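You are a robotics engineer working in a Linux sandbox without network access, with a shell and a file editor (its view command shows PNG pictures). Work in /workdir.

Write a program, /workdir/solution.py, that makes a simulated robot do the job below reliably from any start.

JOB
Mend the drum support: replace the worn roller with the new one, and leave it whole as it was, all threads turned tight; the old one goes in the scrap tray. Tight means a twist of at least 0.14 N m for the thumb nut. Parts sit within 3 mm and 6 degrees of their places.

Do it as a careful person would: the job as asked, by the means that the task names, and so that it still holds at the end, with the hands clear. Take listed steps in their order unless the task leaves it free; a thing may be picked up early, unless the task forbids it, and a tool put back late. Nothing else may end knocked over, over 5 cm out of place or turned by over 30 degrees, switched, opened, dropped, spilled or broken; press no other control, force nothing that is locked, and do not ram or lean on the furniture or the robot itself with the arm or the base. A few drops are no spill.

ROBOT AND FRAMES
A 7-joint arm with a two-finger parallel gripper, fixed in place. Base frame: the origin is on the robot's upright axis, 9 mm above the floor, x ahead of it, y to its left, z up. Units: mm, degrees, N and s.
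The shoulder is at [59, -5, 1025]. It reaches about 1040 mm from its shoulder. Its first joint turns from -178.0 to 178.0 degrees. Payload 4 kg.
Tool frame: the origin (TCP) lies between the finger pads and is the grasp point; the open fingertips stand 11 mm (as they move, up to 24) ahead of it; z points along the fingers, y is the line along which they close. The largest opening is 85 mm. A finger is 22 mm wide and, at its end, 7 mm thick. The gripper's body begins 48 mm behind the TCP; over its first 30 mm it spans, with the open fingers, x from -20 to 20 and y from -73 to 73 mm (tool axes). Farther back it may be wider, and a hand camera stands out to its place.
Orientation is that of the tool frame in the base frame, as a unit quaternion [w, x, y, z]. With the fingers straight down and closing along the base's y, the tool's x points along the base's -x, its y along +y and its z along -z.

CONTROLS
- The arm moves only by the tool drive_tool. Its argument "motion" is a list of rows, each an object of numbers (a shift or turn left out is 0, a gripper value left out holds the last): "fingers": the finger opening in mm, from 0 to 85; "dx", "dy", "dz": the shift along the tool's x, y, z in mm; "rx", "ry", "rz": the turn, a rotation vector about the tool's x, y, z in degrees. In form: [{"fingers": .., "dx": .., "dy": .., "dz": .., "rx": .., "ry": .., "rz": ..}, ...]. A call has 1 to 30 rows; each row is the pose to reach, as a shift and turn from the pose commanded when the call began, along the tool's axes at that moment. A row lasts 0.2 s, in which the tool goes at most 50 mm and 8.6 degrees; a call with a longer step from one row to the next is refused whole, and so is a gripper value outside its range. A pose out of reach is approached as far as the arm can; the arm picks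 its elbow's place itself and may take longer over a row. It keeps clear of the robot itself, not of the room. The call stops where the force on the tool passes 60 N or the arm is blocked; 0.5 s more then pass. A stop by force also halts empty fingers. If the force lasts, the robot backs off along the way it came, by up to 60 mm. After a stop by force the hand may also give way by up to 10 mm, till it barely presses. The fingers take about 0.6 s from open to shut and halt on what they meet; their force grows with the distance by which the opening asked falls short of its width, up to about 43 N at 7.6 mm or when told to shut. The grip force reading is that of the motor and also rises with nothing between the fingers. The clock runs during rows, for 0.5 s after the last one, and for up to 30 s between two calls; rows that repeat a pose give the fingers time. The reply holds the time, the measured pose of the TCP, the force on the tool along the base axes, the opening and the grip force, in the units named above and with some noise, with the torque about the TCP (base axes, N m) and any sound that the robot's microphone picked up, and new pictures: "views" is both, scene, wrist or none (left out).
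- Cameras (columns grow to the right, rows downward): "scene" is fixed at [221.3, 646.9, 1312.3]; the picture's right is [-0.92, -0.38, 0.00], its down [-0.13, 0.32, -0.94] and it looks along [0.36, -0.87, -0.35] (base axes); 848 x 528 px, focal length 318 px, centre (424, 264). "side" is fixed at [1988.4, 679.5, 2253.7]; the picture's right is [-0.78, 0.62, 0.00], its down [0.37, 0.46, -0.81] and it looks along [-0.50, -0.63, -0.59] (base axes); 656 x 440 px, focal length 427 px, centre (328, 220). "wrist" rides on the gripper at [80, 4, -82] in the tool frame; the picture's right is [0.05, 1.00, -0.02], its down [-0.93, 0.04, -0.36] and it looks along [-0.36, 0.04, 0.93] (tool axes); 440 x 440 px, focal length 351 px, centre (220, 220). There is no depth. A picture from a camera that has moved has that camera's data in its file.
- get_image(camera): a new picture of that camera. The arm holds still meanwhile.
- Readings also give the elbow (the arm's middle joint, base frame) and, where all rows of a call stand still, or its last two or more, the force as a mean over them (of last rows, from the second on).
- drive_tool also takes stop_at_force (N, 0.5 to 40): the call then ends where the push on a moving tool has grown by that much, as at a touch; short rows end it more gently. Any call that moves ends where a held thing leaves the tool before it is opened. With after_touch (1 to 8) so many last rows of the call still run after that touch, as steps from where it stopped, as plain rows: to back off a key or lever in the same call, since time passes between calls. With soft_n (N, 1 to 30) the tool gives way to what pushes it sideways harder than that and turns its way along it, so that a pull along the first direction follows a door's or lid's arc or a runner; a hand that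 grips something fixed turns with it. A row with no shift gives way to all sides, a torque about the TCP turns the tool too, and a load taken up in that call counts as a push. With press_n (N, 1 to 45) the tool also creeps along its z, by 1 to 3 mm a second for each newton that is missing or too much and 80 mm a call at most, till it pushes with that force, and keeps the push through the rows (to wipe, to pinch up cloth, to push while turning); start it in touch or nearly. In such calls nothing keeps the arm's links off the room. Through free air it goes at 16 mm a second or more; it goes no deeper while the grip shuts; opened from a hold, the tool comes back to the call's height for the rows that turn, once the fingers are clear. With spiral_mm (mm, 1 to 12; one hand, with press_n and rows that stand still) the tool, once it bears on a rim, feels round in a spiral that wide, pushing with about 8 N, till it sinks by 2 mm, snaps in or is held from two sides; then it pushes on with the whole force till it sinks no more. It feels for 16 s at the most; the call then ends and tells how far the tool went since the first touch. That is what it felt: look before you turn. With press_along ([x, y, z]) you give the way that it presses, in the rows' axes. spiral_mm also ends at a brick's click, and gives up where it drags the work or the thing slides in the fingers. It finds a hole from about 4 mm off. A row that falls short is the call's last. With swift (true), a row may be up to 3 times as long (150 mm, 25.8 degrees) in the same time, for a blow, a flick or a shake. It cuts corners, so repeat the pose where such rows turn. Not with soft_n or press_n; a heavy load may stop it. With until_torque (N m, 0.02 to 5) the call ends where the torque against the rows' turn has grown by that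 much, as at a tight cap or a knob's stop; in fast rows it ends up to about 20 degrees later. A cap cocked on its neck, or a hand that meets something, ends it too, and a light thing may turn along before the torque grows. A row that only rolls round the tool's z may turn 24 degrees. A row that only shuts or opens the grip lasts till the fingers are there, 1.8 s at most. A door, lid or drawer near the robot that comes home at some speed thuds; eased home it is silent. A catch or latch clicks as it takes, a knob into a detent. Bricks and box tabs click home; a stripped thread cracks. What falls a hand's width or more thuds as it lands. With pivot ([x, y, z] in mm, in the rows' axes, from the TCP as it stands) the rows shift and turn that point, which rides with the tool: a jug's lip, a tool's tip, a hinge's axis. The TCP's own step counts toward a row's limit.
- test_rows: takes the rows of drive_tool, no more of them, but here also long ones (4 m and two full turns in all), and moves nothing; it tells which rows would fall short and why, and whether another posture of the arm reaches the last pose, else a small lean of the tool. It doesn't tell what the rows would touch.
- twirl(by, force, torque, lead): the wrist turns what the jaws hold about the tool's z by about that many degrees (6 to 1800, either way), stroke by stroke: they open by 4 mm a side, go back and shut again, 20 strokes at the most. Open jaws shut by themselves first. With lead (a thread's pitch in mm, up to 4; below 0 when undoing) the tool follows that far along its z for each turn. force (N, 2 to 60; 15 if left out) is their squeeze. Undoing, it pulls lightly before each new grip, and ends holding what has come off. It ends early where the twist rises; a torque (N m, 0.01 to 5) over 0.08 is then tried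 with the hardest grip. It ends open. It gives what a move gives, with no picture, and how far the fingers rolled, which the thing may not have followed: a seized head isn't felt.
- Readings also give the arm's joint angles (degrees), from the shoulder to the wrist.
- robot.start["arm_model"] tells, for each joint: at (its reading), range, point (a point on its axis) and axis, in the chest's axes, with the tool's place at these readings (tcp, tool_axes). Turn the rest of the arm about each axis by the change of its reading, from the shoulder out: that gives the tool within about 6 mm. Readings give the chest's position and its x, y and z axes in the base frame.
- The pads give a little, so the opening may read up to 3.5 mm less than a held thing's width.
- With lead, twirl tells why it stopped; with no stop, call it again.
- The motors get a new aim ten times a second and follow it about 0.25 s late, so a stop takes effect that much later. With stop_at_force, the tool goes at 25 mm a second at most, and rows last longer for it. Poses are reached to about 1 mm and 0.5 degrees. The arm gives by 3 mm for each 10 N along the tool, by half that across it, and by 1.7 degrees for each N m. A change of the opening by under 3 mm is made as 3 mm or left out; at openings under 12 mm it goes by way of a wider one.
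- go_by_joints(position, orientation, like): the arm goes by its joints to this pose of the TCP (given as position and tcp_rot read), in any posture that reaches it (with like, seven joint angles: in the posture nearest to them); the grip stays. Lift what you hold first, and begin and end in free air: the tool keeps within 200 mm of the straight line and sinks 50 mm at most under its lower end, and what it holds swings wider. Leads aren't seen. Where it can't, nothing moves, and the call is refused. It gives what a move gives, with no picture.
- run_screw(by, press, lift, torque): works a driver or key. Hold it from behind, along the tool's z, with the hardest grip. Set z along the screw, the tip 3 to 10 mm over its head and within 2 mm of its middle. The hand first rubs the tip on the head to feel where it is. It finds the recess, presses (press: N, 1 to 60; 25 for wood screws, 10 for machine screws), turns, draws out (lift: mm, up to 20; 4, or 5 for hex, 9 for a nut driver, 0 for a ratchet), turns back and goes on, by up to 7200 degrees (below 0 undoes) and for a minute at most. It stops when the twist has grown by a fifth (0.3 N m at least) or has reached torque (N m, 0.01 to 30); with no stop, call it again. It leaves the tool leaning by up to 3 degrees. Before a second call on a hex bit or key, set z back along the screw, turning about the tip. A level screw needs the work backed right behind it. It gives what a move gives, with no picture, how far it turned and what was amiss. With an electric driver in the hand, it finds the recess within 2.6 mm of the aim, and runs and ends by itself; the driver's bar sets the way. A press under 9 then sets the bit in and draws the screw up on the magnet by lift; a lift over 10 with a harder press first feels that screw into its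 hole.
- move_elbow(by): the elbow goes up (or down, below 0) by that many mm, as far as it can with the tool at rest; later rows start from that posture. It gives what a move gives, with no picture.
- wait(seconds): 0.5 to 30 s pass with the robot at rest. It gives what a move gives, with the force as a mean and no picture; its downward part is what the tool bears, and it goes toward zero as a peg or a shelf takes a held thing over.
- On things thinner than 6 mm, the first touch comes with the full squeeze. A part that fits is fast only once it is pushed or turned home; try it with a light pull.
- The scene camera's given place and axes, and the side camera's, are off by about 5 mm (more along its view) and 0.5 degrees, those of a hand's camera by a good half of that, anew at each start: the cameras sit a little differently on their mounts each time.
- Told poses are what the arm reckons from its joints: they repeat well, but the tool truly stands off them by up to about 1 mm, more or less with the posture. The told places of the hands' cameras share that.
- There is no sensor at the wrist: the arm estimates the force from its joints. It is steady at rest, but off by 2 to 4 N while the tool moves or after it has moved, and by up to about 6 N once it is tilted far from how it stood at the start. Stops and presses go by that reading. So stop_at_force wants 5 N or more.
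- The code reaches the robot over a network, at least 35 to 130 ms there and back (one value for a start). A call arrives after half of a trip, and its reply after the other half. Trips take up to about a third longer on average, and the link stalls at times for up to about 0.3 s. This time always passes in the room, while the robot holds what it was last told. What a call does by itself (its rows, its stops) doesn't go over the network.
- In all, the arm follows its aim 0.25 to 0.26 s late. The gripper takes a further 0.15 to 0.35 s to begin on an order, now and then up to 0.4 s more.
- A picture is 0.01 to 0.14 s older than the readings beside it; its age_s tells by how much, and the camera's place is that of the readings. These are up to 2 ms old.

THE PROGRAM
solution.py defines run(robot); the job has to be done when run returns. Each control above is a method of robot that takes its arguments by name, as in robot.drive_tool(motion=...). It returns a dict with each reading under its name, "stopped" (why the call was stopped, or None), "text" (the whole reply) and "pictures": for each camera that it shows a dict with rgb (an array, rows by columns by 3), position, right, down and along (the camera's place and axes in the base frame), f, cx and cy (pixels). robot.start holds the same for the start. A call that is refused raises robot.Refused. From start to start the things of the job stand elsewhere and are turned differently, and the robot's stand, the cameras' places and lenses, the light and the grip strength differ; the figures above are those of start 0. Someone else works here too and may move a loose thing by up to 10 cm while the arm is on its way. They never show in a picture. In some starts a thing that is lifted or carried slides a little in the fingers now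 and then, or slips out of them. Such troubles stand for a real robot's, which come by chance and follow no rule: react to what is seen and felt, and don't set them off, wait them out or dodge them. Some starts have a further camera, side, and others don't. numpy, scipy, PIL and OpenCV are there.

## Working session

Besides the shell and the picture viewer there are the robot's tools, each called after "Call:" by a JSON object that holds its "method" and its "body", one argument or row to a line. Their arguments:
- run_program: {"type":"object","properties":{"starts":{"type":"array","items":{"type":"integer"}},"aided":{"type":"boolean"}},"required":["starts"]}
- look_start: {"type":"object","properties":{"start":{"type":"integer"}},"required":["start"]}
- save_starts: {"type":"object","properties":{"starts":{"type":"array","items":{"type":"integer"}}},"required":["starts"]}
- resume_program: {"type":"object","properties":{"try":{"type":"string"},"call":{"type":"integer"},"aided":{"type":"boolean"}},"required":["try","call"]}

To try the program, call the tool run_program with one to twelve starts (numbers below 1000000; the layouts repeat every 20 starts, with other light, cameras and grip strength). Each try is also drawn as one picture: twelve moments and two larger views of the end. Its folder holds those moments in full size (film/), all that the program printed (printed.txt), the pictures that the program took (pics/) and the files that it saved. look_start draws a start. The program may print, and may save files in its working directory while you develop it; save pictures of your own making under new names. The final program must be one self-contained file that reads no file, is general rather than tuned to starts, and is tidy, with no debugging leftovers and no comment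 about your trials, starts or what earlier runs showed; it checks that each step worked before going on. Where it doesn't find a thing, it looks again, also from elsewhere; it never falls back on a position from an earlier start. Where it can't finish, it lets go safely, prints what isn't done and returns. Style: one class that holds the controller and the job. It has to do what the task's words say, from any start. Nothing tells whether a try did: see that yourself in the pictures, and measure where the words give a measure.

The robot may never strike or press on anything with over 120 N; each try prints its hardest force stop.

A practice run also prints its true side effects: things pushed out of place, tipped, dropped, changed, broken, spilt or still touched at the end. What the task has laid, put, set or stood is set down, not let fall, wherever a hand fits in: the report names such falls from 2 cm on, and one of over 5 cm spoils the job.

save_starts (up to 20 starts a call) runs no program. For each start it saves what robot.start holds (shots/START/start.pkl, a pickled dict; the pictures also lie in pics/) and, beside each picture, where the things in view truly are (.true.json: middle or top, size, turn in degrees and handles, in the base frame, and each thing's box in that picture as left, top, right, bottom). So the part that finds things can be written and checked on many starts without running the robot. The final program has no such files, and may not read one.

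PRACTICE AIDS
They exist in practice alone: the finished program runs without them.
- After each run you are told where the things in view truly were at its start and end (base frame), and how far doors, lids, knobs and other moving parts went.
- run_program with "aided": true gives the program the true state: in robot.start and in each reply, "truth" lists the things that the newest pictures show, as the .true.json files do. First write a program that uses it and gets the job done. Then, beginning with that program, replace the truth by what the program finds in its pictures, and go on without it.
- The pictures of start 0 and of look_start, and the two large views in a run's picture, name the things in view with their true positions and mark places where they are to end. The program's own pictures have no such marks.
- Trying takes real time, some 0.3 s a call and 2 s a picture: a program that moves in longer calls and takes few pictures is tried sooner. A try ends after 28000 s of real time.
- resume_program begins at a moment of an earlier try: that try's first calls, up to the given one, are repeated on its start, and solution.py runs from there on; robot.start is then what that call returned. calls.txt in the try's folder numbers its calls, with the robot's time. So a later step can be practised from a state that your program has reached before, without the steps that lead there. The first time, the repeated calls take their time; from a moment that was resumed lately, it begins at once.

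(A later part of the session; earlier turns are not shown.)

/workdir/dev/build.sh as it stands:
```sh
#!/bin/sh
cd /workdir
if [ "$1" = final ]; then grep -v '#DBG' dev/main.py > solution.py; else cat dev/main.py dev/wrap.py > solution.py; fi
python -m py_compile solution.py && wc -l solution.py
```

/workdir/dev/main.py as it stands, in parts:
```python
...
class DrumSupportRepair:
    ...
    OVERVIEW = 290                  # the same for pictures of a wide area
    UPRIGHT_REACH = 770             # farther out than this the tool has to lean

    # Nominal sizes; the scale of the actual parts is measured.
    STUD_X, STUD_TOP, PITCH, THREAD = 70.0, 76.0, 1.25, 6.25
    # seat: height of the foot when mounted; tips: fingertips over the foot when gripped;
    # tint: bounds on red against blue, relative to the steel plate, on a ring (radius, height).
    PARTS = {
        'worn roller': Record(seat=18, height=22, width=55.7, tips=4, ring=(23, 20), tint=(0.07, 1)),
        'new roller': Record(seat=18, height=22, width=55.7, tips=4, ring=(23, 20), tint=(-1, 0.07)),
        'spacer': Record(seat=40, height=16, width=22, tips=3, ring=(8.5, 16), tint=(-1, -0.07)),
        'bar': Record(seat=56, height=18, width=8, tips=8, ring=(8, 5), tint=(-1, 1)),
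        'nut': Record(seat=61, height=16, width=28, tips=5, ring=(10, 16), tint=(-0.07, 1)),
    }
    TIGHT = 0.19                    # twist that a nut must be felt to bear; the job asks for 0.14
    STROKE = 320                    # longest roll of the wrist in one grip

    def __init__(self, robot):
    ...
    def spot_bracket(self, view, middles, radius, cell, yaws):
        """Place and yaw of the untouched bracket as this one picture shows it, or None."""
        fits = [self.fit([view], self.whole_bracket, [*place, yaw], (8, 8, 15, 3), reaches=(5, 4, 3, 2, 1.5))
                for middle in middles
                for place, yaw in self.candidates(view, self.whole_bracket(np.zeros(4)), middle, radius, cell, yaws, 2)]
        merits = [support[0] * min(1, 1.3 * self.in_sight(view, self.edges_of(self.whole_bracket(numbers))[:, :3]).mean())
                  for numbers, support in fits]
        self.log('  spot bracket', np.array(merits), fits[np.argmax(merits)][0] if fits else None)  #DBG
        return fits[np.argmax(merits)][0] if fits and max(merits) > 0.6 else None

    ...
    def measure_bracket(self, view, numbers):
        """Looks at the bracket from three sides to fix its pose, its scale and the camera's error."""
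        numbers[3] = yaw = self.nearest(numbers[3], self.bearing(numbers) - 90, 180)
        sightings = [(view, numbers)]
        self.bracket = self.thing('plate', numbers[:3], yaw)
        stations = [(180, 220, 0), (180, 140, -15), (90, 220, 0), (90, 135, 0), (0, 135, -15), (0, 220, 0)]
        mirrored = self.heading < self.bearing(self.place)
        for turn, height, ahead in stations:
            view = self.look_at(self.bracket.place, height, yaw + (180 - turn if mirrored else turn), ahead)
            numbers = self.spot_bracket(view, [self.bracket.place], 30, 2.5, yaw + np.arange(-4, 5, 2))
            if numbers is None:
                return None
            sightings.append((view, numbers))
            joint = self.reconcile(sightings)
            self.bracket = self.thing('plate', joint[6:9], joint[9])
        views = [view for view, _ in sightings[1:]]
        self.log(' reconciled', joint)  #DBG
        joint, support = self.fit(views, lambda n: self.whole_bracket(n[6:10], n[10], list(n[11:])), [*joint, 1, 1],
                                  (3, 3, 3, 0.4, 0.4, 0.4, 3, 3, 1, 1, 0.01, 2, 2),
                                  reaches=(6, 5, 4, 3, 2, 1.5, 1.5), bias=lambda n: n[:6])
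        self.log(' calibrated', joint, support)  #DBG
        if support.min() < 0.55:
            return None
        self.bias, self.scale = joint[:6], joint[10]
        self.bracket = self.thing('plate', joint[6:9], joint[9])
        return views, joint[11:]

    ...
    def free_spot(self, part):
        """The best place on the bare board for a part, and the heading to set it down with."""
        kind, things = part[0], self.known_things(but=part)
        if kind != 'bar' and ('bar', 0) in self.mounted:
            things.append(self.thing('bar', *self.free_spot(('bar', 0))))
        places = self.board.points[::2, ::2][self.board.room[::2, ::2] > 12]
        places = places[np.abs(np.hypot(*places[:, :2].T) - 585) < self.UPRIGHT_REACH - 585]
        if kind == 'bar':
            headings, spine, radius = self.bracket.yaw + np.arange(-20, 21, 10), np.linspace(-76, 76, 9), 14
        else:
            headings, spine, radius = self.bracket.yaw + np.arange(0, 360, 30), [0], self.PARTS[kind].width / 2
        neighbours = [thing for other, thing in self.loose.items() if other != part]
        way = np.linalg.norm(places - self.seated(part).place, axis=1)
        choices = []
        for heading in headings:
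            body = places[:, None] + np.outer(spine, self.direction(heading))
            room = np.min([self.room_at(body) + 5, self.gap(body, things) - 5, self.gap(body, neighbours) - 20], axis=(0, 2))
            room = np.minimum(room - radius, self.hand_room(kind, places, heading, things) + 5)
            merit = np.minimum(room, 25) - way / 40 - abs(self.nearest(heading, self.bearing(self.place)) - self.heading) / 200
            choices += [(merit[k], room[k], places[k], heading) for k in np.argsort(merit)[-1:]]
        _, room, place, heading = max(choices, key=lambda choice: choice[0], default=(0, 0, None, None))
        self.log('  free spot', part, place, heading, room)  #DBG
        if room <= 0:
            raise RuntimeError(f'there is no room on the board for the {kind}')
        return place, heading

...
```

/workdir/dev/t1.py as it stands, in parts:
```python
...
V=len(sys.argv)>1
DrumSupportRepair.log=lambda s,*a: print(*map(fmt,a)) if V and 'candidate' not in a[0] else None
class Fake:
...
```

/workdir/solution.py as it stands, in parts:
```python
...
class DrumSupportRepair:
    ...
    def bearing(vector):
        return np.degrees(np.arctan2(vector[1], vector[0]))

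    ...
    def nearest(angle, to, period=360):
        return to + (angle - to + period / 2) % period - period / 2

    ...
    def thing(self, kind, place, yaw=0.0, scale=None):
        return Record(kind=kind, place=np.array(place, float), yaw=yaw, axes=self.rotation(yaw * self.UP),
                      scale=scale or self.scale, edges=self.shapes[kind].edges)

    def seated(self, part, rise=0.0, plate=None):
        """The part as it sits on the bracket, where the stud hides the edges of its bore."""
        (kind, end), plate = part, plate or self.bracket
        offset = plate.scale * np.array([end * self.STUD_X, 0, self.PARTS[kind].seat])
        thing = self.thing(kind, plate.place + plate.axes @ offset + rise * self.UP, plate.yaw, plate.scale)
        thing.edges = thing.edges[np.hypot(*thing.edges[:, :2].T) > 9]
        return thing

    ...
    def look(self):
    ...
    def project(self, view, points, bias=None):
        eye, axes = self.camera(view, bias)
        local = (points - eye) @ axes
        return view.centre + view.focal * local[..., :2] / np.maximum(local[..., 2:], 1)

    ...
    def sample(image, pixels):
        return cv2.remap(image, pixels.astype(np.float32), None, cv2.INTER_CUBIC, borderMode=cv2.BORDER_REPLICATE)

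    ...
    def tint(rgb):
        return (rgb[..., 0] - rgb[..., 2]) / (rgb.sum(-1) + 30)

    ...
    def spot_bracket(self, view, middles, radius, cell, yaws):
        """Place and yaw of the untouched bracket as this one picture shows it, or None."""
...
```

```bash
cd /workdir && sed -i "s/ and 'candidate' not in a\[0\]//" dev/t1.py && python dev/t1.py 29 | sed -n 15,24p; cat > dev/t2.py <<'EOF'
import sys,os,time,pickle; sys.path.insert(0,'/workdir')
from solution import *
DrumSupportRepair.log=lambda s,*a: None
class Fake:
    def get_image(s,camera): return s.cur
for st in [20,21,22,24,25,26,27,28,29,30,31,32]:
    l=pickle.load(open(f'/workdir/data/cal_{st}.pkl','rb')); f=Fake(); f.start=l[0]; j=DrumSupportRepair(f)
    br=[t for t in l[0]['truth'] if t['name']=='roller bracket'][0]; tr=np.r_[br['centre'][:2],br['foot_top_z'][0],br['yaw']]
    tr[3]=j.nearest(tr[3],j.bearing(tr)-90,180)
    def view(k): f.cur=j.reply=l[k]; return j.look()
    out=[]
    for k in (3,6,7):
        v=view(k); n=j.spot_bracket(v,[tr[:3]],30,2.5,tr[3]+np.arange(-4,5,2)); j.bracket=j.thing('plate',n[:3],n[3])
        def col(t,P): return np.median(j.sample(v.rgb,j.project(v,t.place+t.scale*np.array(P)@t.axes.T)[None])[0],0)
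        tyre = [(x, y, 20) for x in (-8, -4, 0, 4, 8) for y in (-23, 23)]; steel = [(x, y, 4.7) for x in range(-30, 31, 10) for y in (-34, 34)]
        out.append([col(j.seated(('new roller',e)),tyre) for e in (-1,1)]+[col(j.bracket,steel),col(j.bracket,[(x,y,0) for x in (-140,140) for y in range(-30,31,10)])])
    o=np.median(out,0); print(st,*o.round(),j.tint(o))
EOF
python dev/t2.py
```

```text
29 2 [ 1.24 -4.61 -8.31 -0.17] 4.6s |    candidate plate [579.24 249.89 725.69] -63.00 0.41
   candidate plate [564.24 244.89 725.69] -63.00 0.30
  spot bracket [1.   0.36] [579.79 250.2  730.12 -63.13]
   candidate plate [578.93 254.03 737.75] -63.00 0.33
   candidate plate [573.93 239.03 737.75] -67.00 0.21
  spot bracket [0.52 0.27] [579.81 252.   735.93 -62.81]
FAIL 4
   candidate plate [583.93 249.03 737.75] -63.00 0.57
   candidate plate [576.43 264.03 737.75] -63.00 0.29
  spot bracket [1.   0.47] [584.65 248.88 731.92 -63.12]
20 [117.  83.  59.] [59. 53. 49.] [155. 148. 139.] [204. 178. 128.] [0.2  0.05 0.03 0.14]
21 [145.  91.  72.] [72. 57. 50.] [187. 163. 154.] [219. 170. 125.] [0.22 0.11 0.06 0.17]
22 [118.  88.  60.] [56. 54. 46.] [149. 150. 134.] [200. 182. 132.] [0.2  0.06 0.03 0.12]
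24 [113.  84.  62.] [51. 50. 46.] [137. 140. 138.] [198. 177. 130.] [ 0.18  0.03 -0.    0.13]
25 [113.  87.  59.] [57. 55. 49.] [149. 151. 138.] [175. 161. 112.] [0.19 0.05 0.02 0.13]
26 [134.  99.  69.] [66. 61. 52.] [164. 156. 139.] [220. 192. 133.] [0.2  0.07 0.05 0.15]
27 [137.  97.  61.] [64. 57. 54.] [164. 155. 155.] [218. 189. 140.] [0.23 0.05 0.02 0.13]
28 [106.  81.  49.] [46. 46. 39.] [140. 145. 129.] [202. 189. 117.] [0.22 0.05 0.03 0.16]
29 [123.  90.  67.] [64. 60. 56.] [179. 179. 166.] [221. 188. 135.] [0.18 0.04 0.02 0.15]
30 [114.  90.  66.] [51. 50. 43.] [136. 137. 128.] [192. 175. 120.] [0.16 0.05 0.02 0.14]
31 [124.  90.  65.] [63. 59. 53.] [173. 169. 157.] [196. 181. 130.] [0.19 0.05 0.03 0.12]
32 [113.  84.  55.] [54. 50. 44.] [146. 144. 129.] [195. 167. 123.] [0.2  0.05 0.04 0.14]
```

View /tmp/m.png

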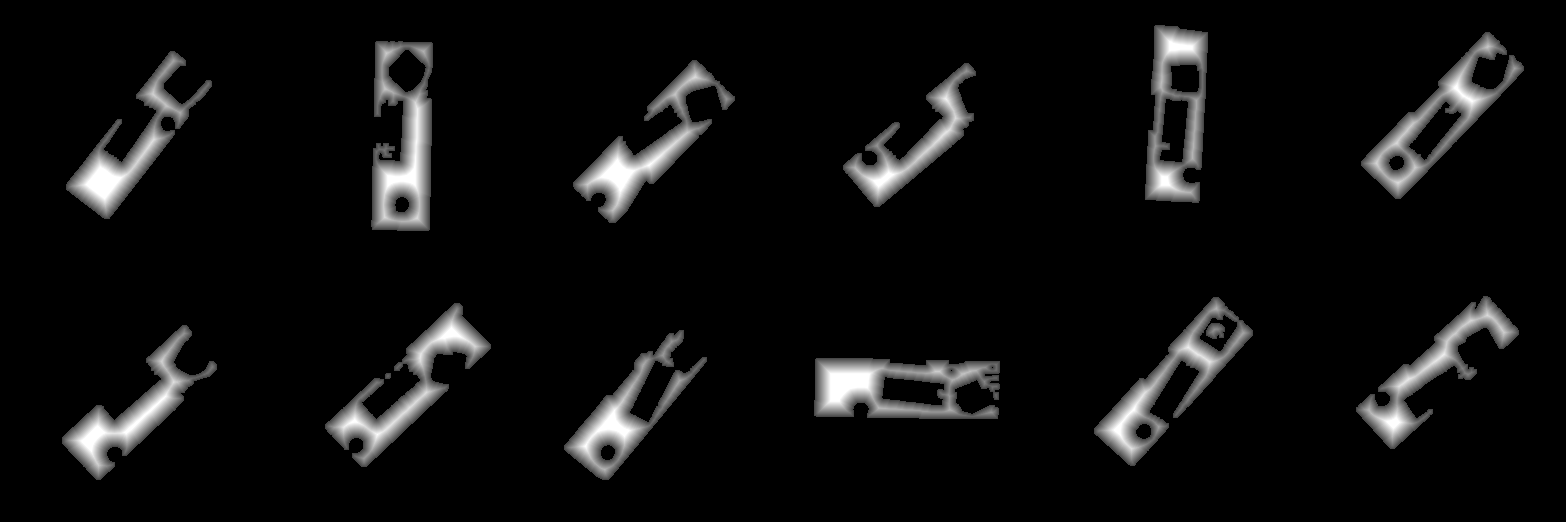

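```bash
cd /workdir && python - <<'E'
s=open('dev/main.py').read()
def rep(a,b):
    global s
    assert s.count(a)==1,(s.count(a),a); s=s.replace(a,b)
rep("ring=(23, 20), tint=(0.07, 1))","ring=(13, 21), tint=(0.06, 1))")
rep("ring=(23, 20), tint=(-1, 0.07))","ring=(13, 21), tint=(-1, 0.06))")
rep("(8, 8, 15, 3), reaches=(5, 4, 3, 2, 1.5))","(8, 8, 15, 3), reaches=(6, 5, 4, 3, 2, 1.5))")
rep("numbers = self.spot_bracket(view, [self.bracket.place], 30, 2.5, yaw + np.arange(-4, 5, 2))",
    "middles = [self.bracket.place + rise * self.UP for rise in (-9, 0, 9)]\n            numbers = self.spot_bracket(view, middles, 30, 2.5, yaw + np.arange(-4, 5, 2))")
rep("headings, spine, radius = self.bracket.yaw + np.arange(-20, 21, 10), np.linspace(-76, 76, 9), 14","headings, spine, radius = self.bracket.yaw + np.arange(0, 360, 10), np.linspace(-76, 76, 9), 14")
open('dev/main.py','w').write(s)
E
dev/build.sh
```

```text
1116 solution.py
```

Call:
{"method": "run_program", "body": {
  "starts": [20,21,22,25,26,30],
  "aided": true
}}

```text
start 20: the program ran to its end; ended at 1128 s after 865 calls; force stops 0; side effects: none; picture: runs/009_start20/film.png
truly, at the start (base frame, mm): roller bracket middle [528.0, 172.0, 772.0], turned -56.0 degrees; new roller middle [678.0, 144.0, 745.0], turned -113.0 degrees; spacer middle [489.0, 230.0, 782.0], turned -56.0 degrees; new roller middle [567.0, 115.0, 763.0], turned -56.0 degrees; spacer middle [567.0, 115.0, 782.0], turned -56.0 degrees; keeper bar middle [528.0, 172.0, 799.0], turned -56.0 degrees; thumb nut middle [489.0, 230.0, 803.0], turned -56.0 degrees; thumb nut middle [567.0, 115.0, 804.0], turned -168.0 degrees; worn roller middle [489.0, 230.0, 763.0], turned -56.0 degrees; scrap top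 [731.0, -9.0, 738.0], turned -47.0 degrees
truly, at the end (base frame, mm): roller bracket middle [527.0, 172.0, 772.0], turned -57.0 degrees; new roller middle [489.0, 230.0, 763.0], turned 30.0 degrees; spacer middle [489.0, 230.0, 782.0], turned -12.0 degrees; new roller middle [564.0, 113.0, 763.0], turned -57.0 degrees; keeper bar middle [527.0, 172.0, 799.0], turned -57.0 degrees; thumb nut middle [489.0, 230.0, 803.0], turned -146.0 degrees; thumb nut middle [564.0, 113.0, 803.0], turned 94.0 degrees; worn roller middle [731.0, -8.0, 749.0], turned -47.0 degrees; scrap top [731.0, -8.0, 738.0], turned -47.0 degrees; dryer roller parts board middle [565.0, 190.0, 730.0], turned -52.0 degrees; scrap tray middle [731.0, -8.0, 748.0], turned -47.0 degrees; drum support leaflet middle [762.0, 377.0, 858.0], turned -49.0 degrees
The roller is replaced, both nuts are tight and the worn roller is in the tray.

start 21: the program ran to its end; ended at 481 s after 330 calls; force stops 0; side effects: none; picture: runs/009_start21/film.png
truly, at the start (base frame, mm): roller bracket middle [404.0, -317.0, 771.0], turned -88.0 degrees; new roller middle [450.0, -24.0, 745.0], turned -166.0 degrees; spacer middle [401.0, -249.0, 781.0], turned -88.0 degrees; new roller middle [407.0, -384.0, 762.0], turned -88.0 degrees; spacer middle [407.0, -384.0, 781.0], turned -88.0 degrees; keeper bar middle [404.0, -317.0, 797.0], turned -88.0 degrees; thumb nut middle [401.0, -249.0, 804.0], turned 24.0 degrees; thumb nut middle [407.0, -384.0, 801.0], turned -88.0 degrees; worn roller middle [401.0, -249.0, 762.0], turned -88.0 degrees; scrap top [461.0, -540.0, 738.0], turned -47.0 degrees
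truly, at the end (base frame, mm): roller bracket middle [400.0, -319.0, 771.0], turned -88.0 degrees; new roller middle [450.0, -24.0, 745.0], turned -166.0 degrees; spacer middle [443.0, -157.0, 742.0], turned -88.0 degrees; new roller middle [403.0, -386.0, 762.0], turned -88.0 degrees; spacer middle [403.0, -386.0, 781.0], turned -88.0 degrees; keeper bar middle [492.0, -316.0, 743.0], turned -88.0 degrees; thumb nut middle [373.0, -157.0, 742.0], turned -110.0 degrees; thumb nut middle [372.0, -485.0, 742.0], turned -96.0 degrees; worn roller middle [515.0, -108.0, 745.0], turned 127.0 degrees; scrap top [460.0, -540.0, 738.0], turned -47.0 degrees; dryer roller parts board middle [447.0, -294.0, 730.0], turned -89.0 degrees; drum support leaflet middle [716.0, -296.0, 859.0], turned -97.0 degrees
Stopped: the scrap tray was not found. Not done: scrap the worn roller, fit the new roller, refit the spacer, refit the bar, tighten the first nut, tighten the second nut.

start 22: the program ran to its end; ended at 413 s after 290 calls; force stops 0; side effects: none; picture: runs/009_start22/film.png
truly, at the start (base frame, mm): roller bracket middle [617.0, 173.0, 789.0], turned -36.0 degrees; new roller middle [404.0, 448.0, 763.0], turned 60.0 degrees; spacer middle [563.0, 212.0, 798.0], turned -36.0 degrees; new roller middle [671.0, 135.0, 780.0], turned -36.0 degrees; keeper bar middle [617.0, 173.0, 814.0], turned -36.0 degrees; thumb nut middle [563.0, 212.0, 820.0], turned 69.0 degrees; thumb nut middle [671.0, 135.0, 820.0], turned 158.0 degrees; worn roller middle [563.0, 212.0, 780.0], turned -36.0 degrees; scrap top [808.0, 73.0, 757.0], turned -105.0 degrees
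truly, at the end (base frame, mm): roller bracket middle [617.0, 175.0, 789.0], turned -36.0 degrees; new roller middle [404.0, 448.0, 763.0], turned 60.0 degrees; spacer middle [570.0, 327.0, 760.0], turned -36.0 degrees; new roller middle [670.0, 137.0, 780.0], turned -36.0 degrees; spacer middle [670.0, 137.0, 798.0], turned -36.0 degrees; keeper bar middle [682.0, 238.0, 761.0], turned -35.0 degrees; thumb nut middle [491.0, 273.0, 760.0], turned 103.0 degrees; thumb nut middle [705.0, 21.0, 760.0], turned 101.0 degrees; worn roller middle [498.0, 373.0, 763.0], turned -149.0 degrees; scrap top [808.0, 73.0, 757.0], turned -105.0 degrees; dryer roller parts board middle [623.0, 218.0, 748.0], turned -46.0 degrees; drum support leaflet middle [779.0, 408.0, 877.0], turned -46.0 degrees; small orange t-shirt middle [336.0, 743.0, 775.0], its own corners (two of the hem, then the upper outer ends) [[321.0, 713.0, 753.0], [345.0, 726.0, 746.0], [438.0, 722.0, 745.0], [248.0, 796.0, 746.0]], the middle of its top edge [356.0, 786.0, 746.0], 21% lying open
Stopped: the scrap tray was not found. Not done: scrap the worn roller, fit the new roller, refit the spacer, refit the bar, tighten the first nut, tighten the second nut.

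start 25: the program ran to its end; ended at 1072 s after 835 calls; force stops 0; side effects: none; picture: runs/009_start25/film.png
truly, at the start (base frame, mm): roller bracket middle [480.0, -133.0, 781.0], turned -85.0 degrees; new roller middle [545.0, 42.0, 754.0], turned -168.0 degrees; spacer middle [474.0, -64.0, 791.0], turned -85.0 degrees; new roller middle [486.0, -201.0, 772.0], turned -85.0 degrees; spacer middle [486.0, -201.0, 791.0], turned -85.0 degrees; keeper bar middle [480.0, -133.0, 807.0], turned -85.0 degrees; thumb nut middle [474.0, -64.0, 812.0], turned -85.0 degrees; thumb nut middle [486.0, -201.0, 812.0], turned -85.0 degrees; worn roller middle [474.0, -64.0, 772.0], turned -85.0 degrees; scrap top [517.0, -341.0, 747.0], turned -2.0 degrees; dryer roller parts board middle [488.0, -200.0, 739.0], turned -87.0 degrees; drum support leaflet middle [761.0, -158.0, 868.0], turned -84.0 degrees; scrap tray middle [517.0, -341.0, 756.0], turned -2.0 degrees
truly, at the end (base frame, mm): roller bracket middle [478.0, -133.0, 781.0], turned -85.0 degrees; new roller middle [472.0, -64.0, 772.0], turned -13.0 degrees; spacer middle [473.0, -64.0, 791.0], turned -85.0 degrees; new roller middle [484.0, -201.0, 772.0], turned -85.0 degrees; spacer middle [484.0, -201.0, 791.0], turned -85.0 degrees; keeper bar middle [479.0, -133.0, 807.0], turned -85.0 degrees; thumb nut middle [472.0, -64.0, 812.0], turned -174.0 degrees; thumb nut middle [484.0, -202.0, 812.0], turned 90.0 degrees; worn roller middle [519.0, -339.0, 758.0], turned -2.0 degrees; scrap top [518.0, -341.0, 747.0], turned -2.0 degrees; dryer roller parts board middle [489.0, -200.0, 739.0], turned -87.0 degrees; scrap tray middle [518.0, -341.0, 756.0], turned -2.0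 degrees; drum support leaflet middle [761.0, -158.0, 868.0], turned -84.0 degrees
The roller is replaced, both nuts are tight and the worn roller is in the tray.

start 26: the program ran to its end; ended at 762 s after 620 calls; force stops 0; side effects: none; picture: runs/009_start26/film.png
truly, at the start (base frame, mm): roller bracket middle [472.0, 406.0, 774.0], turned -51.0 degrees; new roller middle [320.0, 533.0, 749.0], turned 142.0 degrees; new roller middle [513.0, 355.0, 766.0], turned -51.0 degrees; spacer middle [513.0, 355.0, 783.0], turned -51.0 degrees; keeper bar middle [472.0, 406.0, 800.0], turned -51.0 degrees; thumb nut middle [430.0, 458.0, 806.0], turned 145.0 degrees; thumb nut middle [513.0, 355.0, 806.0], turned 149.0 degrees; worn roller middle [430.0, 458.0, 766.0], turned -51.0 degrees; scrap top [676.0, 175.0, 742.0], turned -164.0 degrees; dryer roller parts board middle [502.0, 346.0, 734.0], turned -46.0 degrees; scrap tray middle [676.0, 175.0, 752.0], turned -164.0 degrees
truly, at the end (base frame, mm): roller bracket middle [472.0, 405.0, 774.0], turned -51.0 degrees; new roller middle [431.0, 457.0, 766.0], turned -112.0 degrees; spacer middle [375.0, 535.0, 746.0], turned -67.0 degrees; new roller middle [514.0, 354.0, 766.0], turned -51.0 degrees; spacer middle [514.0, 354.0, 783.0], turned -51.0 degrees; keeper bar middle [583.0, 262.0, 747.0], turned -121.0 degrees; thumb nut middle [345.0, 422.0, 746.0], turned -77.0 degrees; thumb nut middle [392.0, 367.0, 746.0], turned -64.0 degrees; worn roller middle [676.0, 177.0, 752.0], turned 16.0 degrees; scrap top [677.0, 175.0, 742.0], turned -164.0 degrees; dryer roller parts board middle [502.0, 346.0, 734.0], turned -46.0 degrees; drum support leaflet middle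 [695.0, 512.0, 862.0], turned -45.0 degrees; small orange t-shirt middle [233.0, 856.0, 760.0], its own corners (two of the hem, then the upper outer ends) [[218.0, 825.0, 738.0], [241.0, 839.0, 731.0], [335.0, 836.0, 731.0], [143.0, 907.0, 731.0]], the middle of its top edge [252.0, 898.0, 731.0], 21% lying open
Stopped: the spacer could not be put on. Not done: refit the spacer, refit the bar, tighten the first nut, tighten the second nut.

start 30: the program ran to its end; ended at 65 s after 55 calls; force stops 0; side effects: none; picture: runs/009_start30/film.png
truly, at the start (base frame, mm): roller bracket middle [243.0, 513.0, 772.0], turned 6.0 degrees; new roller middle [37.0, 586.0, 746.0], turned -7.0 degrees; spacer middle [176.0, 506.0, 782.0], turned 6.0 degrees; new roller middle [310.0, 520.0, 764.0], turned 6.0 degrees; keeper bar middle [243.0, 513.0, 798.0], turned 6.0 degrees; thumb nut middle [176.0, 506.0, 804.0], turned 83.0 degrees; thumb nut middle [310.0, 520.0, 804.0], turned 44.0 degrees; worn roller middle [176.0, 506.0, 764.0], turned 6.0 degrees; scrap top [468.0, 528.0, 740.0], turned 153.0 degrees; dryer roller parts board middle [219.0, 501.0, 731.0], turned 1.0 degrees
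truly, at the end (base frame, mm): roller bracket middle [243.0, 513.0, 772.0], turned 6.0 degrees; new roller middle [37.0, 586.0, 746.0], turned -7.0 degrees; spacer middle [176.0, 506.0, 782.0], turned 6.0 degrees; new roller middle [310.0, 520.0, 764.0], turned 6.0 degrees; spacer middle [310.0, 520.0, 782.0], turned 6.0 degrees; keeper bar middle [243.0, 513.0, 798.0], turned 6.0 degrees; thumb nut middle [176.0, 506.0, 804.0], turned 83.0 degrees; thumb nut middle [310.0, 520.0, 804.0], turned 44.0 degrees; worn roller middle [176.0, 506.0, 764.0], turned 6.0 degrees; scrap top [468.0, 528.0, 740.0], turned 153.0 degrees; dryer roller parts board middle [219.0, 501.0, 731.0], turned 1.0 degrees; scrap tray middle [468.0, 528.0, 750.0], turned 153.0 degrees; drum support leaflet middle [165.0, 764.0, 860.0], turned -5.0 degrees
Stopped: a thumb nut could not be gripped. Not done: undo the first nut, undo the second nut, take off the bar, take off the spacer, scrap the worn roller, fit the new roller, refit the spacer, refit the bar, tighten the first nut, tighten the second nut.
```

```bash
cd /workdir && ls -la runs/009_start20 | head -20 && grep -v candidate runs/009_start20/log.txt | cut -c1-150 | sed -n 8,75p
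```

```text
total 32300
drwxr-xr-x  4 agent agent     4096 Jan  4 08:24 .
drwxr-xr-x 26 agent agent     4096 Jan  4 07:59 ..
-rw-r--r--  1 agent agent    19722 Jan  1  1970 calls.txt
-rw-r--r--  1 agent agent     5155 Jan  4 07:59 dbg_board.png
drwxr-xr-x  2 agent agent     4096 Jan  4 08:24 film
-rw-r--r--  1 agent agent  1680492 Jan  1  1970 film.png
-rw-r--r--  1 agent agent 31238068 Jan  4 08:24 log.pkl
-rw-r--r--  1 agent agent    27332 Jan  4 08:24 log.txt
drwxr-xr-x  2 agent agent    12288 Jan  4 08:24 pics
-rw-r--r--  1 agent agent       80 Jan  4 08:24 printed.txt
-rw-r--r--  1 agent agent    60870 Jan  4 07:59 solution.py
17 t25   spot bracket [0.58 0.38 0.98 0.49 0.98 0.27] [525.8  171.55 740.59 -55.74]
19 t27   spot bracket [1.   0.53 1.   0.46 1.   0.48] [525.98 171.13 742.87 -55.72]
19 t27  reconciled [  1.88  -2.06  -0.83  -0.02  -0.02  -0.1  527.62 172.47 735.7  -55.62   0.99]
19 t27  calibrated [  1.56  -2.31  -1.61  -0.07   0.07  -0.27 527.7  172.43 735.65 -55.44   0.99  -0.2    0.5 ] [0.99 0.97 0.94 0.95 0.94 0.97]
19 t27  tints [0.21 0.06] 0.04
21 t30   bracket [-0.24 -0.04  0.    0.02  0.    0.37] [0.5  0.18] [0.99]
23 t36  touch error -1.71 [-0.8, 0.1, -0.5]
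29 t42   spot new roller [676.77 144.3  733.72] 0.00 1.00 1.00
29 t42    tint new roller -0.00
29 t42   spot new roller [663.89 138.89 735.09] 0.00 0.44 1.00
29 t42   spot new roller [677.8  158.23 732.93] 0.00 0.43 1.00
29 t42   spot new roller [691.19  -7.35 734.19] 0.00 0.20 1.00
29 t42   spot new roller [484.17 266.68 734.67] 0.00 0.41 1.00
29 t42   spot new roller [584.57 469.23 734.18] 0.00 0.41 1.00
29 t42   spot new roller [293.16 391.82 733.93] 0.00 0.22 1.00
34 t50   tray [730.36  -6.91 733.94] [112.9 112.8] 43.15 False
36 t51   tray [730.78  -7.56 733.94] [113.08 112.62] 43.15 True
36 t51 STEP undo the first nut
40 t57   bracket [-0.01 -0.15  0.   -0.11  0.    0.  ] [0.5  0.18] [0.98]
43 t60   bracket [-0.02 -0.08 -0.   -0.05  0.04  0.  ] [0.54 0.18] [0.98]
49 t70  turned ('nut', -1) -320 from rise 0.54 [-1.9, -1.3, 0.4] 0.00 None
53 t78   bracket [-0.2  -0.81 -0.   -0.11  0.01  0.  ] [1.65 0.18] [0.98]
59 t88  turned ('nut', -1) -320 from rise 1.65 [-3.5, 0.9, -0.4] -0.08 None
63 t95   bracket [-0.45 -0.54  0.   -0.33  0.09  0.  ] [2.84 0.18] [0.99]
69 t104  turned ('nut', -1) -320 from rise 2.84 [-4.6, 0.7, -0.6] -0.21 None
73 t112   bracket [ 0.04 -1.1   0.   -0.24  0.07  0.  ] [4.02 0.18] [0.97]
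79 t122  turned ('nut', -1) -320 from rise 4.02 [-1.1, 1.1, -1.6] -0.09 None
83 t129   bracket [-0.1  -0.23 -0.   -0.13 -0.21  0.  ] [4.91 0.18] [0.99]
89 t138  turned ('nut', -1) -235.49 from rise 4.91 [-0.8, -0.2, 0.2] -0.11 None
93 t144   bracket [-0.27 -0.38  0.   -0.08  0.21  0.  ] [5.93 0.18] [0.98]
99 t154  turned ('nut', -1) -320 from rise 5.93 [-3.1, -0.8, -1.1] -0.08 None
100 t154  pull -9.30
105 t162   bracket [ 0.2  -0.05  0.    0.02  0.67  0.  ] [6.87 0.18] [0.97]
111 t172  turned ('nut', -1) -320 from rise 6.87 [-0.7, 0.5, -1.6] 0.01 None
112 t173  pull -1.00
114 t175   free spot ('bar', 0) [575.45 276.4  733.94] 133.55 25.21
114 t175   free spot ('nut', -1) [607.45  20.4  733.94] 153.55 25.53
120 t184  set down ('nut', -1) -0.75 [-0.1, -0.5, 0.0]
122 t188 STEP undo the second nut
126 t196   bracket [ 0.63  0.97 -0.    0.15 -0.61] [-0.43] [0.95]
133 t202   bracket [-0.02 -0.13  0.    0.13  0.03] [-0.4] [0.96]
139 t211  turned ('nut', 1) -320 from rise -0.40 [0.3, 0.3, -1.0] -0.05 None
143 t218   bracket [ 0.17 -0.18 -0.    0.09 -0.  ] [0.7] [0.95]
146 t225  turned ('nut', 1) -320 from rise 0.70 [-2.7, -0.1, -3.4] 0.07 None
150 t233   bracket [ 0.53 -0.65  0.   -0.14  0.11] [1.91] [0.96]
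156 t243  turned ('nut', 1) -320 from rise 1.91 [-2.7, 0.5, -4.0] -0.12 None
160 t250   bracket [ 1.16 -0.65 -0.   -0.04 -0.29] [2.73] [0.93]
166 t260  turned ('nut', 1) -320 from rise 2.73 [-3.5, 0.8, -4.3] -0.16 None
170 t266   bracket [ 0.44 -0.21  0.   -0.17  0.22] [4.05] [0.96]
176 t276  turned ('nut', 1) -320 from rise 4.05 [-3.2, 1.3, 0.0] -0.25 None
180 t283   bracket [ 0.45 -0.34  0.    0.13 -0.07] [5.08] [0.97]
182 t287  turned ('nut', 1) -185.99 from rise 5.08 [-3.3, -0.2, 0.4] 0.05 None
186 t292   bracket [-0.29 -0.86  0.    0.23  0.02] [5.74] [0.98]
192 t301  turned ('nut', 1) -320 from rise 5.74 [-1.9, -0.5, -2.5] -0.03 None
193 t302  pull -7.90
198 t310   bracket [ 0.74  0.14  0.   -0.31  0.53] [6.73] [0.96]
204 t320  turned ('nut', 1) -320 from rise 6.73 [1.3, -1.7, -1.3] 0.01 None
205 t321  pull -1.90
207 t324   free spot ('bar', 0) [575.45 276.4  733.94] 123.60 26.74
207 t324   free spot ('nut', 1) [439.45 308.4  733.94] 153.60 25.00
216 t337  set down ('nut', 1) -3.39 [-1.1, 0.4, 0.9]
218 t340 STEP take off the bar
221 t343   bracket [-0.78 -0.05 -0.   -0.04] [] [0.98]
228 t350  grasp ('bar', 0) 0.06
230 t353   free spot ('bar', 0) [575.45 276.4  733.94] 123.56 27.39
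238 t365  set down ('bar', 0) -0.18 [-0.5, 0.5, -1.4]
240 t367 STEP take off the spacer
243 t370   bracket [ 0.16  0.03 -0.   -0.01] [] [0.98]
```

```bash
cd /workdir && grep -v candidate runs/009_start30/log.txt | cut -c1-170 | tail -8; cat > dev/calls.py <<'EOF'
import sys,pickle,numpy as np
from scipy.spatial.transform import Rotation as Rot
l=pickle.load(open(f'/workdir/runs/{sys.argv[1]}/log.pkl','rb'))
for i in range(int(sys.argv[2]),min(int(sys.argv[3])+1,len(l))):
    n,kw,r=l[i]
    if n!='drive_tool': print(i,n); continue
    q=r['tcp_rot']; R=Rot.from_quat([*q[1:],q[0]]).as_matrix()
    m=kw['motion']; print(i,len(m),' '.join(f'{k}{v:.1f}' for k,v in m[-1].items() if abs(v)>.05 and k!='fingers'),'f%.0f'%m[0]['fingers'] if 'fingers' in m[0] else '','G' if 'stop_at_force' in kw else '','->',*r['position'],'y%.1f'%np.degrees(np.arctan2(R[1,0],R[0,0])),'ln',*np.round(np.degrees(R[:2,2]),1),'F',*r['wrist_force'],'T',r['wrist_torque'][2],'w',r['gripper_width'],(r['stopped'] or '')[:int(sys.argv[4]) if len(sys.argv)>4 else 12])
EOF
python dev/calls.py 009_start30 36 55
```

```text
28 t39   spot new roller [ 37.52 586.55 733.73] 0.00 0.98 1.00
28 t39    tint new roller -0.01
28 t39   spot new roller [ 28.1  595.66 734.76] 0.00 0.21 1.00
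28 t39   spot new roller [ 49.19 575.92 736.67] 0.00 0.30 1.00
28 t39 STEP undo the first nut
31 t42   bracket [ 1.29 -1.44 -0.   -0.11 -0.16  0.  ] [0.11 0.79] [0.81]
40 t50   bracket [ 0.39  0.65 -0.    0.09  0.    0.  ] [0.11 0.79] [0.91]
49 t58   bracket [-0.26  0.14 -0.    0.12  0.    0.  ] [0.11 0.79] [0.85]
36 5 dz22.2  G -> 310.8 518.3 822.5 y-110.1 ln 0.0 -0.3 F -0.3 -0.6 2.2 T 0.21 w 39.6 
37 2 dz-47.8   -> 310.8 518.3 871.3 y-110.1 ln 0.0 -0.3 F -1.0 -1.2 0.3 T 0.09 w 39.6 
38 3 dx-7.1 dy-112.6 f40  -> 420.4 485.7 870.8 y-110.2 ln 0.0 -0.3 F -0.6 1.3 -0.2 T -0.02 w 39.6 
39 1 dz25.6 f40  -> 418.6 486.9 845.5 y-110.0 ln 0.1 -0.2 F -0.8 0.7 1.7 T 0.08 w 39.6 
40 get_image
41 3 dx-11.7 dy111.6   -> 317.8 535.6 845.1 y-110.1 ln 0.5 -0.2 F 0.3 0.1 1.3 T 0.11 w 39.6 
42 1 dx17.4 dy3.5   -> 308.3 520.4 845.4 y-110.0 ln 0.2 -0.1 F -0.1 -1.2 0.6 T 0.05 w 39.6 
43 1 dx0.7 dy-3.0   -> 310.9 519.3 845.4 y-110.0 ln 0.2 -0.0 F 0.6 0.2 -0.3 T 0.01 w 39.6 
44 1 dx0.1 dy-0.3   -> 310.9 519.1 845.0 y-110.0 ln 0.2 -0.1 F -0.3 0.1 -0.5 T -0.02 w 39.6 
45 5 dz22.2  G -> 311.7 518.7 822.7 y-110.0 ln 0.3 -0.2 F 0.1 0.6 -0.6 T 0.09 w 39.6 
46 2 dz-47.8   -> 311.0 518.4 870.9 y-110.0 ln 0.2 -0.1 F -1.0 0.4 1.6 T 0.06 w 39.6 
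47 3 dx-7.2 dy-112.0 f40  -> 419.1 488.2 871.5 y-110.0 ln 0.1 -0.1 F -0.5 0.1 -0.4 T 0.1 w 39.6 
48 1 dz25.6 f40  -> 419.6 487.4 845.7 y-110.0 ln 0.2 -0.1 F 0.1 -0.7 1.8 T 0.13 w 39.6 
49 get_image
50 3 dx-11.2 dy112.8   -> 316.7 536.2 845.4 y-110.1 ln 0.5 -0.2 F -0.5 0.9 0.1 T 0.08 w 39.6 
51 1 dx17.5 dy2.6   -> 308.8 520.7 845.3 y-110.0 ln 0.3 0.0 F 0.3 -0.5 0.5 T 0.0 w 39.6 
52 1 dx0.8 dy-2.3   -> 310.5 519.5 845.1 y-110.0 ln 0.3 -0.1 F 0.1 0.0 0.7 T 0.04 w 39.6 
53 1 dx-0.1 dy-0.4   -> 310.3 519.6 845.3 y-110.0 ln 0.3 -0.1 F 0.1 0.0 0.6 T 0.04 w 39.6 
54 5 dz22.2  G -> 311.0 519.2 822.7 y-110.0 ln 0.3 -0.2 F -0.6 0.7 1.5 T 0.15 w 39.6 
55 4 dz-127.8   -> 310.4 519.1 951.0 y-110.0 ln 0.2 -0.1 F -0.4 1.1 1.0 T 0.04 w 39.6 
```

```bash
cd /workdir && python dev/calls.py 009_start30 1 33; python - <<'E'
import pickle
l=pickle.load(open('/workdir/runs/009_start30/log.pkl','rb'))
for i in range(1,34):
    t=[x for x in l[i][2]['text'].split('\n') if 'stops' in x or 'allow' in x or 'joint an' in x]
    if i<16 and l[i][0]=='drive_tool': print(i,*t)
E
python dev/calls.py 009_start20 38 72
```

```text
1 5 dx-41.4 dy158.6 dz-20.0 rz-35.0 f85  -> 136.4 523.0 1095.7 y-144.8 ln -0.3 -0.3 F -0.4 1.3 1.2 T 0.08 w 85.1 
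2 2 rz-40.3   -> 136.8 523.0 1095.2 y-104.5 ln 0.1 0.2 F 0.2 0.7 1.0 T 0.06 w 85.1 
3 get_image
4 5 dx-12.9 dy-105.3 dz136.0 rz36.5 f85  -> 242.1 508.6 959.4 y-141.2 ln 0.0 0.0 F -0.4 -0.9 0.3 T 0.02 w 85.1 
5 2 rz33.0   -> 241.0 508.5 959.4 y-174.3 ln 0.1 -0.1 F -0.1 0.4 0.1 T 0.0 w 85.1 
6 get_image
7 3 dx13.6 dy5.1 dz78.7 f85  -> 226.8 512.1 879.5 y-174.2 ln 0.0 -0.2 F -0.3 -0.6 0.8 T 0.06 w 85.1 
8 get_image
9 3 dx-14.7 dy-0.1 dz-82.0 rz18.7 f85  -> 242.1 513.4 962.6 y167.3 ln 0.1 0.1 F -0.3 0.0 -0.3 T 0.08 w 85.1 
10 3 rz71.3   -> 241.5 514.0 962.5 y95.8 ln 0.1 0.2 F -1.3 1.4 1.0 T 0.13 w 85.1 
11 get_image
12 3 dx-0.7 dy0.7 dz85.6 f85  -> 242.6 512.9 876.8 y95.7 ln -0.0 0.2 F -0.4 0.8 1.4 T -0.02 w 85.1 
13 get_image
14 1 dx-0.1 dy15.0 dz-0.1 rz5.0 f85  -> 257.6 515.0 877.0 y91.1 ln -0.0 0.2 F -0.8 -0.2 1.9 T 0.07 w 85.1 
15 4 rz85.0   -> 257.2 514.5 876.9 y5.7 ln 0.2 0.1 F 0.1 -0.4 -0.3 T 0.08 w 85.1 
16 get_image
17 3 dx-14.9 dy-0.2 dz-84.7 f85  -> 242.5 512.9 962.3 y5.8 ln 0.2 0.2 F -2.0 0.6 -0.6 T 0.13 w 85.1 
18 get_image
19 3 dx-0.1 dz84.6 rz-0.3 f0  -> 242.9 512.9 876.5 y6.2 ln -0.2 0.1 F -1.1 -0.8 1.6 T 0.06 w 0.0 
20 get_image
21 1 dy-0.1 dz26.2   -> 243.2 513.0 850.6 y6.2 ln -0.2 0.1 F -0.4 0.7 0.9 T 0.12 w 0.0 
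22 28 dz28.0  G -> 242.5 513.2 830.3 y6.1 ln -0.2 0.1 F -0.8 0.0 1.4 T 0.02 w 0.0 stopped in r
23 2 dx-0.2 dy-0.1 dz-40.2 rx-0.1 ry0.2   -> 243.1 513.2 871.2 y6.1 ln 0.3 0.1 F -0.6 0.3 0.4 T -0.03 w 0.0 
24 7 dx200.6 dy0.2 dz-155.0 rz52.7 f85  -> 442.2 533.5 1026.5 y-46.8 ln -0.0 -0.1 F 0.6 0.5 0.4 T 0.05 w 85.1 
25 4 rz83.0   -> 441.1 534.8 1026.4 y-129.8 ln 0.3 -0.4 F -0.1 1.5 -0.4 T 0.04 w 85.1 
26 get_image
27 11 dx286.4 dy279.2 rz-34.5 f85  -> 149.9 503.2 1024.9 y-104.5 ln 0.4 -0.3 F 0.9 -0.8 -1.1 T 0.1 w 85.1 
28 get_image
29 8 dx-52.2 dy-261.6 dz155.0 rz5.6 f40  -> 417.7 488.7 871.4 y-110.1 ln -0.2 -0.1 F -1.4 0.1 1.7 T 0.11 w 39.6 
30 1 dz25.6 f40  -> 417.9 488.2 845.8 y-110.1 ln 0.0 -0.3 F 0.1 -1.2 0.7 T 0.06 w 39.6 
31 get_image
32 3 dx-9.7 dy110.9   -> 316.9 535.2 845.0 y-110.1 ln 0.2 -0.3 F -0.4 -0.5 1.0 T 0.15 w 39.6 
33 1 dx17.6 dy2.9   -> 307.5 519.6 844.8 y-110.1 ln 0.1 -0.1 F -0.1 1.6 0.5 T 0.03 w 39.6 
1 joint angles: [75.9, 31.6, -11.4, 55.2, 5.6, 94.1, 129.9] joints allow a turn about the tool's z of: [330.0, -50.0]
2 joint angles: [60.8, 37.0, -47.6, 55.2, 26.7, 96.8, 157.1] joints allow a turn about the tool's z of: [360.0, -20.0]
4 joint angles: [50.5, 40.5, -37.9, 72.4, 24.3, 75.1, 131.0] joints allow a turn about the tool's z of: [360.0, -60.0]
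5 joint angles: [65.3, 35.6, -9.0, 73.2, 5.6, 71.7, 111.2] joints allow a turn about the tool's z of: [330.0, -100.0]
7 joint angles: [66.4, 40.2, -9.6, 80.6, 7.3, 59.9, 108.4] joints allow a turn about the tool's z of: [330.0, -100.0]
9 joint angles: [68.0, 35.7, -4.4, 71.9, 2.8, 72.4, 94.9] joints allow a turn about the tool's z of: [310.0, -110.0]
10 joint angles: [96.1, 41.6, 50.2, 73.4, -31.4, 78.7, 48.3] joints allow a turn about the tool's z of: [240.0, -180.0]
12 joint angles: [95.4, 46.6, 46.9, 81.2, -35.2, 67.3, 51.9] joints allow a turn about the tool's z of: [250.0, -190.0]
14 joint angles: [93.7, 47.5, 47.5, 79.6, -36.0, 68.3, 48.6] joints allow a turn about the tool's z of: [240.0, -190.0]
15 joint angles: [103.6, 61.0, 77.7, 80.1, -59.2, 84.0, -22.5] joints allow a turn about the tool's z of: [160.0, -280.0]
38 5 rz103.2   -> 566.8 116.1 868.9 y-148.9 ln -0.1 -0.4 F -1.2 0.9 0.1 T -0.16 w 40.4 
39 1 dz22.7 f41  -> 566.9 115.1 846.3 y-148.8 ln -0.2 -0.4 F 1.0 1.6 -1.4 T -0.01 w 40.4 
40 get_image
41 5 dz22.4  G -> 566.3 115.0 824.1 y-148.7 ln -0.2 -0.4 F -0.1 0.3 -1.2 T -0.03 w 40.4 
42 1  f41  -> 566.4 115.3 824.2 y-148.7 ln -0.2 -0.4 F -0.1 0.4 -1.1 T -0.03 w 40.4 
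43 get_image
44 1 dy-0.5   -> 566.4 115.3 824.3 y-148.6 ln -0.2 -0.3 F -0.2 0.4 -1.2 T -0.03 w 40.4 
45 1 dy-0.5   -> 567.4 114.3 824.1 y-148.7 ln -0.2 -0.4 F 1.2 1.1 -0.3 T 0.1 w 40.4 
46 1 dx0.3 dy0.9   -> 566.7 115.4 824.3 y-148.6 ln -0.2 -0.4 F 0.1 1.2 0.7 T 0.08 w 40.4 
47 1 dx0.3 dy-0.4   -> 566.4 114.5 824.1 y-148.7 ln -0.2 -0.3 F 0.4 0.8 1.4 T 0.06 w 40.4 
48 1  f0  -> 566.4 114.5 824.2 y-148.7 ln -0.2 -0.3 F 0.3 0.9 1.6 T 0.05 w 27.2 
49 14 dz-1.1 rz-320.0   -> 566.1 114.4 825.0 y171.2 ln -0.1 -0.3 F -1.9 -1.3 0.4 T 0.0 w 27.2 
50 1  f41  -> 566.1 114.7 824.9 y171.2 ln -0.1 -0.3 F -0.4 0.1 -1.0 T -0.02 w 41.2 
51 1 rz2.0 f41  -> 566.1 114.8 824.9 y169.3 ln -0.1 -0.3 F 0.1 1.1 -0.7 T 0.07 w 41.2 
52 14 rz318.0   -> 566.5 115.0 825.9 y-148.8 ln 0.0 0.0 F -0.1 0.8 -0.5 T -0.15 w 41.2 
53 get_image
54 1 dx0.6 dy-0.8   -> 565.7 113.5 825.2 y-148.6 ln -0.1 -0.0 F -0.1 0.8 -0.2 T -0.08 w 41.2 
55 1 dx-0.8 dy0.1   -> 567.4 114.1 825.5 y-148.6 ln -0.2 -0.1 F 0.0 -0.1 -0.3 T -0.06 w 41.2 
56 1 dx0.9 dy0.4   -> 566.0 114.2 825.0 y-148.5 ln -0.1 -0.0 F 0.3 0.5 0.1 T 0.0 w 41.2 
57 1 dx-0.2 dy-0.4   -> 566.4 113.8 825.3 y-148.5 ln -0.1 -0.0 F 0.1 0.8 -0.6 T -0.06 w 41.2 
58 1  f22  -> 566.4 113.9 825.4 y-148.6 ln -0.1 -0.0 F -0.3 1.1 -1.0 T -0.04 w 27.6 
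59 14 dz-1.1 rz-320.0   -> 565.4 113.1 826.5 y171.5 ln -0.3 -0.3 F -3.5 0.9 -0.4 T -0.08 w 27.6 
60 1  f41  -> 566.9 114.0 826.5 y170.9 ln -0.3 -0.3 F 0.5 0.4 -0.7 T -0.04 w 40.8 
61 1 rz2.0 f41  -> 566.9 114.0 826.3 y169.2 ln -0.3 -0.3 F 0.1 -0.1 -0.8 T -0.02 w 40.8 
62 14 rz318.1   -> 566.5 113.6 826.1 y-148.9 ln -0.2 -0.2 F 0.1 0.4 -0.1 T 0.0 w 40.8 
63 get_image
64 1 dx1.0 dy0.2   -> 565.8 112.9 826.2 y-148.8 ln -0.1 -0.0 F 0.0 0.3 -0.6 T -0.01 w 40.8 
65 1 dy0.4   -> 564.7 113.3 826.1 y-148.8 ln -0.1 -0.0 F -0.2 0.3 0.0 T -0.09 w 40.8 
66 1 dx-0.7 dy-0.5   -> 566.2 114.1 826.3 y-148.8 ln -0.2 -0.2 F -0.9 0.7 0.2 T -0.08 w 40.8 
67 1 dx1.0 dy-0.4   -> 565.7 112.9 826.1 y-148.8 ln -0.2 -0.2 F -0.5 1.1 -0.3 T -0.07 w 40.8 
68 1  f22  -> 565.8 113.0 826.3 y-148.8 ln -0.1 -0.0 F -1.0 0.9 -0.5 T -0.04 w 27.6 
69 14 dz-1.1 rz-320.0   -> 564.5 112.1 827.2 y171.3 ln -0.3 -0.3 F -4.6 0.7 -0.6 T -0.21 w 26.8 
70 1  f41  -> 564.6 112.1 827.3 y171.6 ln -0.1 -0.3 F -1.5 0.4 -0.8 T -0.16 w 41.2 
71 1 dz-0.1 rz2.0 f41  -> 565.8 112.9 828.3 y169.1 ln -0.1 -0.2 F 0.4 -0.4 0.2 T -0.08 w 41.2 
72 14 rz318.0   -> 565.1 113.3 827.5 y-149.3 ln 0.0 0.0 F -1.6 -0.2 -0.7 T -0.13 w 41.2 
```

```bash
cd /workdir && python - <<'E'
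import pickle,numpy as np
from scipy.spatial.transform import Rotation as Rot
np.set_printoptions(precision=2,suppress=True,linewidth=200)
l=pickle.load(open('/workdir/runs/009_start30/log.pkl','rb'))
print(l[27][2]['text'])
for st in (20,21,22,25,26):
    l=pickle.load(open(f'/workdir/runs/009_start{st}/log.pkl','rb'))
    def pose(r): q=r['tcp_rot']; return np.array(r['position']),Rot.from_quat([*q[1:],q[0]]).as_matrix()
    p,R=pose(l[0][2]); pm=p.copy(); D=[]
    for n,kw,r in l[1:]:
        if n!='drive_tool': continue
        m=kw['motion'][-1]; d=R@[m['dx'],m['dy'],m['dz']]; e0=pm-p; p=p+d; R=R@Rot.from_rotvec([m['rx'],m['ry'],m['rz']],degrees=True).as_matrix()
        pm,Rm=pose(r)
        if r['stopped']: p,R=pm.copy(),Rm; continue
        D.append([*d,*e0,*(pm-p),len(kw['motion']),abs(m['rz']),'stop_at_force' in kw])
    D=np.array(D); s=(np.linalg.norm(D[:,:3],axis=1)<2)&(np.linalg.norm(D[:,:2],axis=1)>.1)&(D[:,10]<1)
    A=np.c_[D[s,:2].ravel(),D[s,3:5].ravel()]; y=D[s,6:8].ravel(); c=np.linalg.lstsq(A,y,rcond=None)[0]
    print(st,s.sum(),'err mean',D[s,6:9].mean(0),'sd',D[s,6:9].std(0),'coef cmd,prev',c,'res',(y-A@c).std())
    for name,s in (('roll',D[:,10]>100),('guard',D[:,11]>0),('long',(np.linalg.norm(D[:,:3],axis=1)>20)&(D[:,11]==0))): print('    ',name,D[s,6:9].mean(0),D[s,6:9].std(0),end='')
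    print()
E
```

```text
clock: 38.8
position: [149.9, 503.2, 1024.9]
tcp_rot: [0.001, -0.612, 0.791, -0.004]
wrist_force: [0.9, -0.8, -1.1]
wrist_torque: [0.18, 0.16, 0.1]
gripper_width: 85.1
grasp_force: 0.1
joint angles: [112.1, 37.9, 62.1, 73.3, -32.5, 87.2, -158.9]
elbow: [-30.9, 247.0, 1353.1]
out of reach, approached as far as the arm can: row 9 (row 9: the arm would meet the robot's body; short by 35.0 mm and 3.0 degrees)
joints allow a turn about the tool's z of: [0.0, -20.0]
chest position: [0.0, 0.0, 1024.8]
chest axes: [[1.0, 0.0, 0.0], [0.0, 1.0, 0.0], [0.0, 0.0, 1.0]]
20 279 err mean [-0.21  0.19 -0.13] sd [0.52 0.58 0.6 ] coef cmd,prev [0.26 0.77] res 0.42907981117525523
     roll [-0.14  0.14 -0.09] [0.54 0.64 0.71]     guard [-0.22  0.09 -0.17] [0.62 0.47 0.7 ]     long [-0.3   0.14 -0.19] [0.57 0.55 0.73]
21 91 err mean [-1.01  1.38  0.11] sd [5.86 9.16 0.49] coef cmd,prev [0.36 1.  ] res 0.43611518056568627
     roll [-0.24 -0.01  0.29] [0.66 0.35 0.59]     guard [-0.26 -0.15 -0.07] [0.6  0.46 0.51]     long [-4.87  9.06 -0.15] [12.1  19.93  0.58]
22 71 err mean [-0.95 -0.13 -1.02] sd [3.08 1.4  2.71] coef cmd,prev [0.37 1.01] res 0.407494305237522
     roll [-0.3  -0.38 -0.82] [0.56 0.5  0.76]     guard [-0.3  -0.37 -0.41] [0.53 0.44 0.76]     long [-8.76  0.53 -4.88] [13.36  7.28  6.59]
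25 293 err mean [-0.06  0.3   0.11] sd [0.73 0.66 0.58] coef cmd,prev [0.26 0.87] res 0.41008082367275567
     roll [0.16 0.33 0.28] [0.76 0.73 0.67]     guard [-0.09  0.04 -0.08] [0.68 0.48 0.58]     long [-0.23 -0.04  0.02] [0.73 0.54 0.61]
26 210 err mean [-0.13  0.08 -0.14] sd [1.1  1.09 0.42] coef cmd,prev [-0.08  0.98] res 0.4632884019254204
     roll [-0.47  0.24 -0.02] [0.64 0.38 0.44]     guard [ 0.02 -0.05 -0.36] [0.76 0.47 0.5 ]     long [-0.01 -0.02 -0.2 ] [0.74 0.59 0.52]
```

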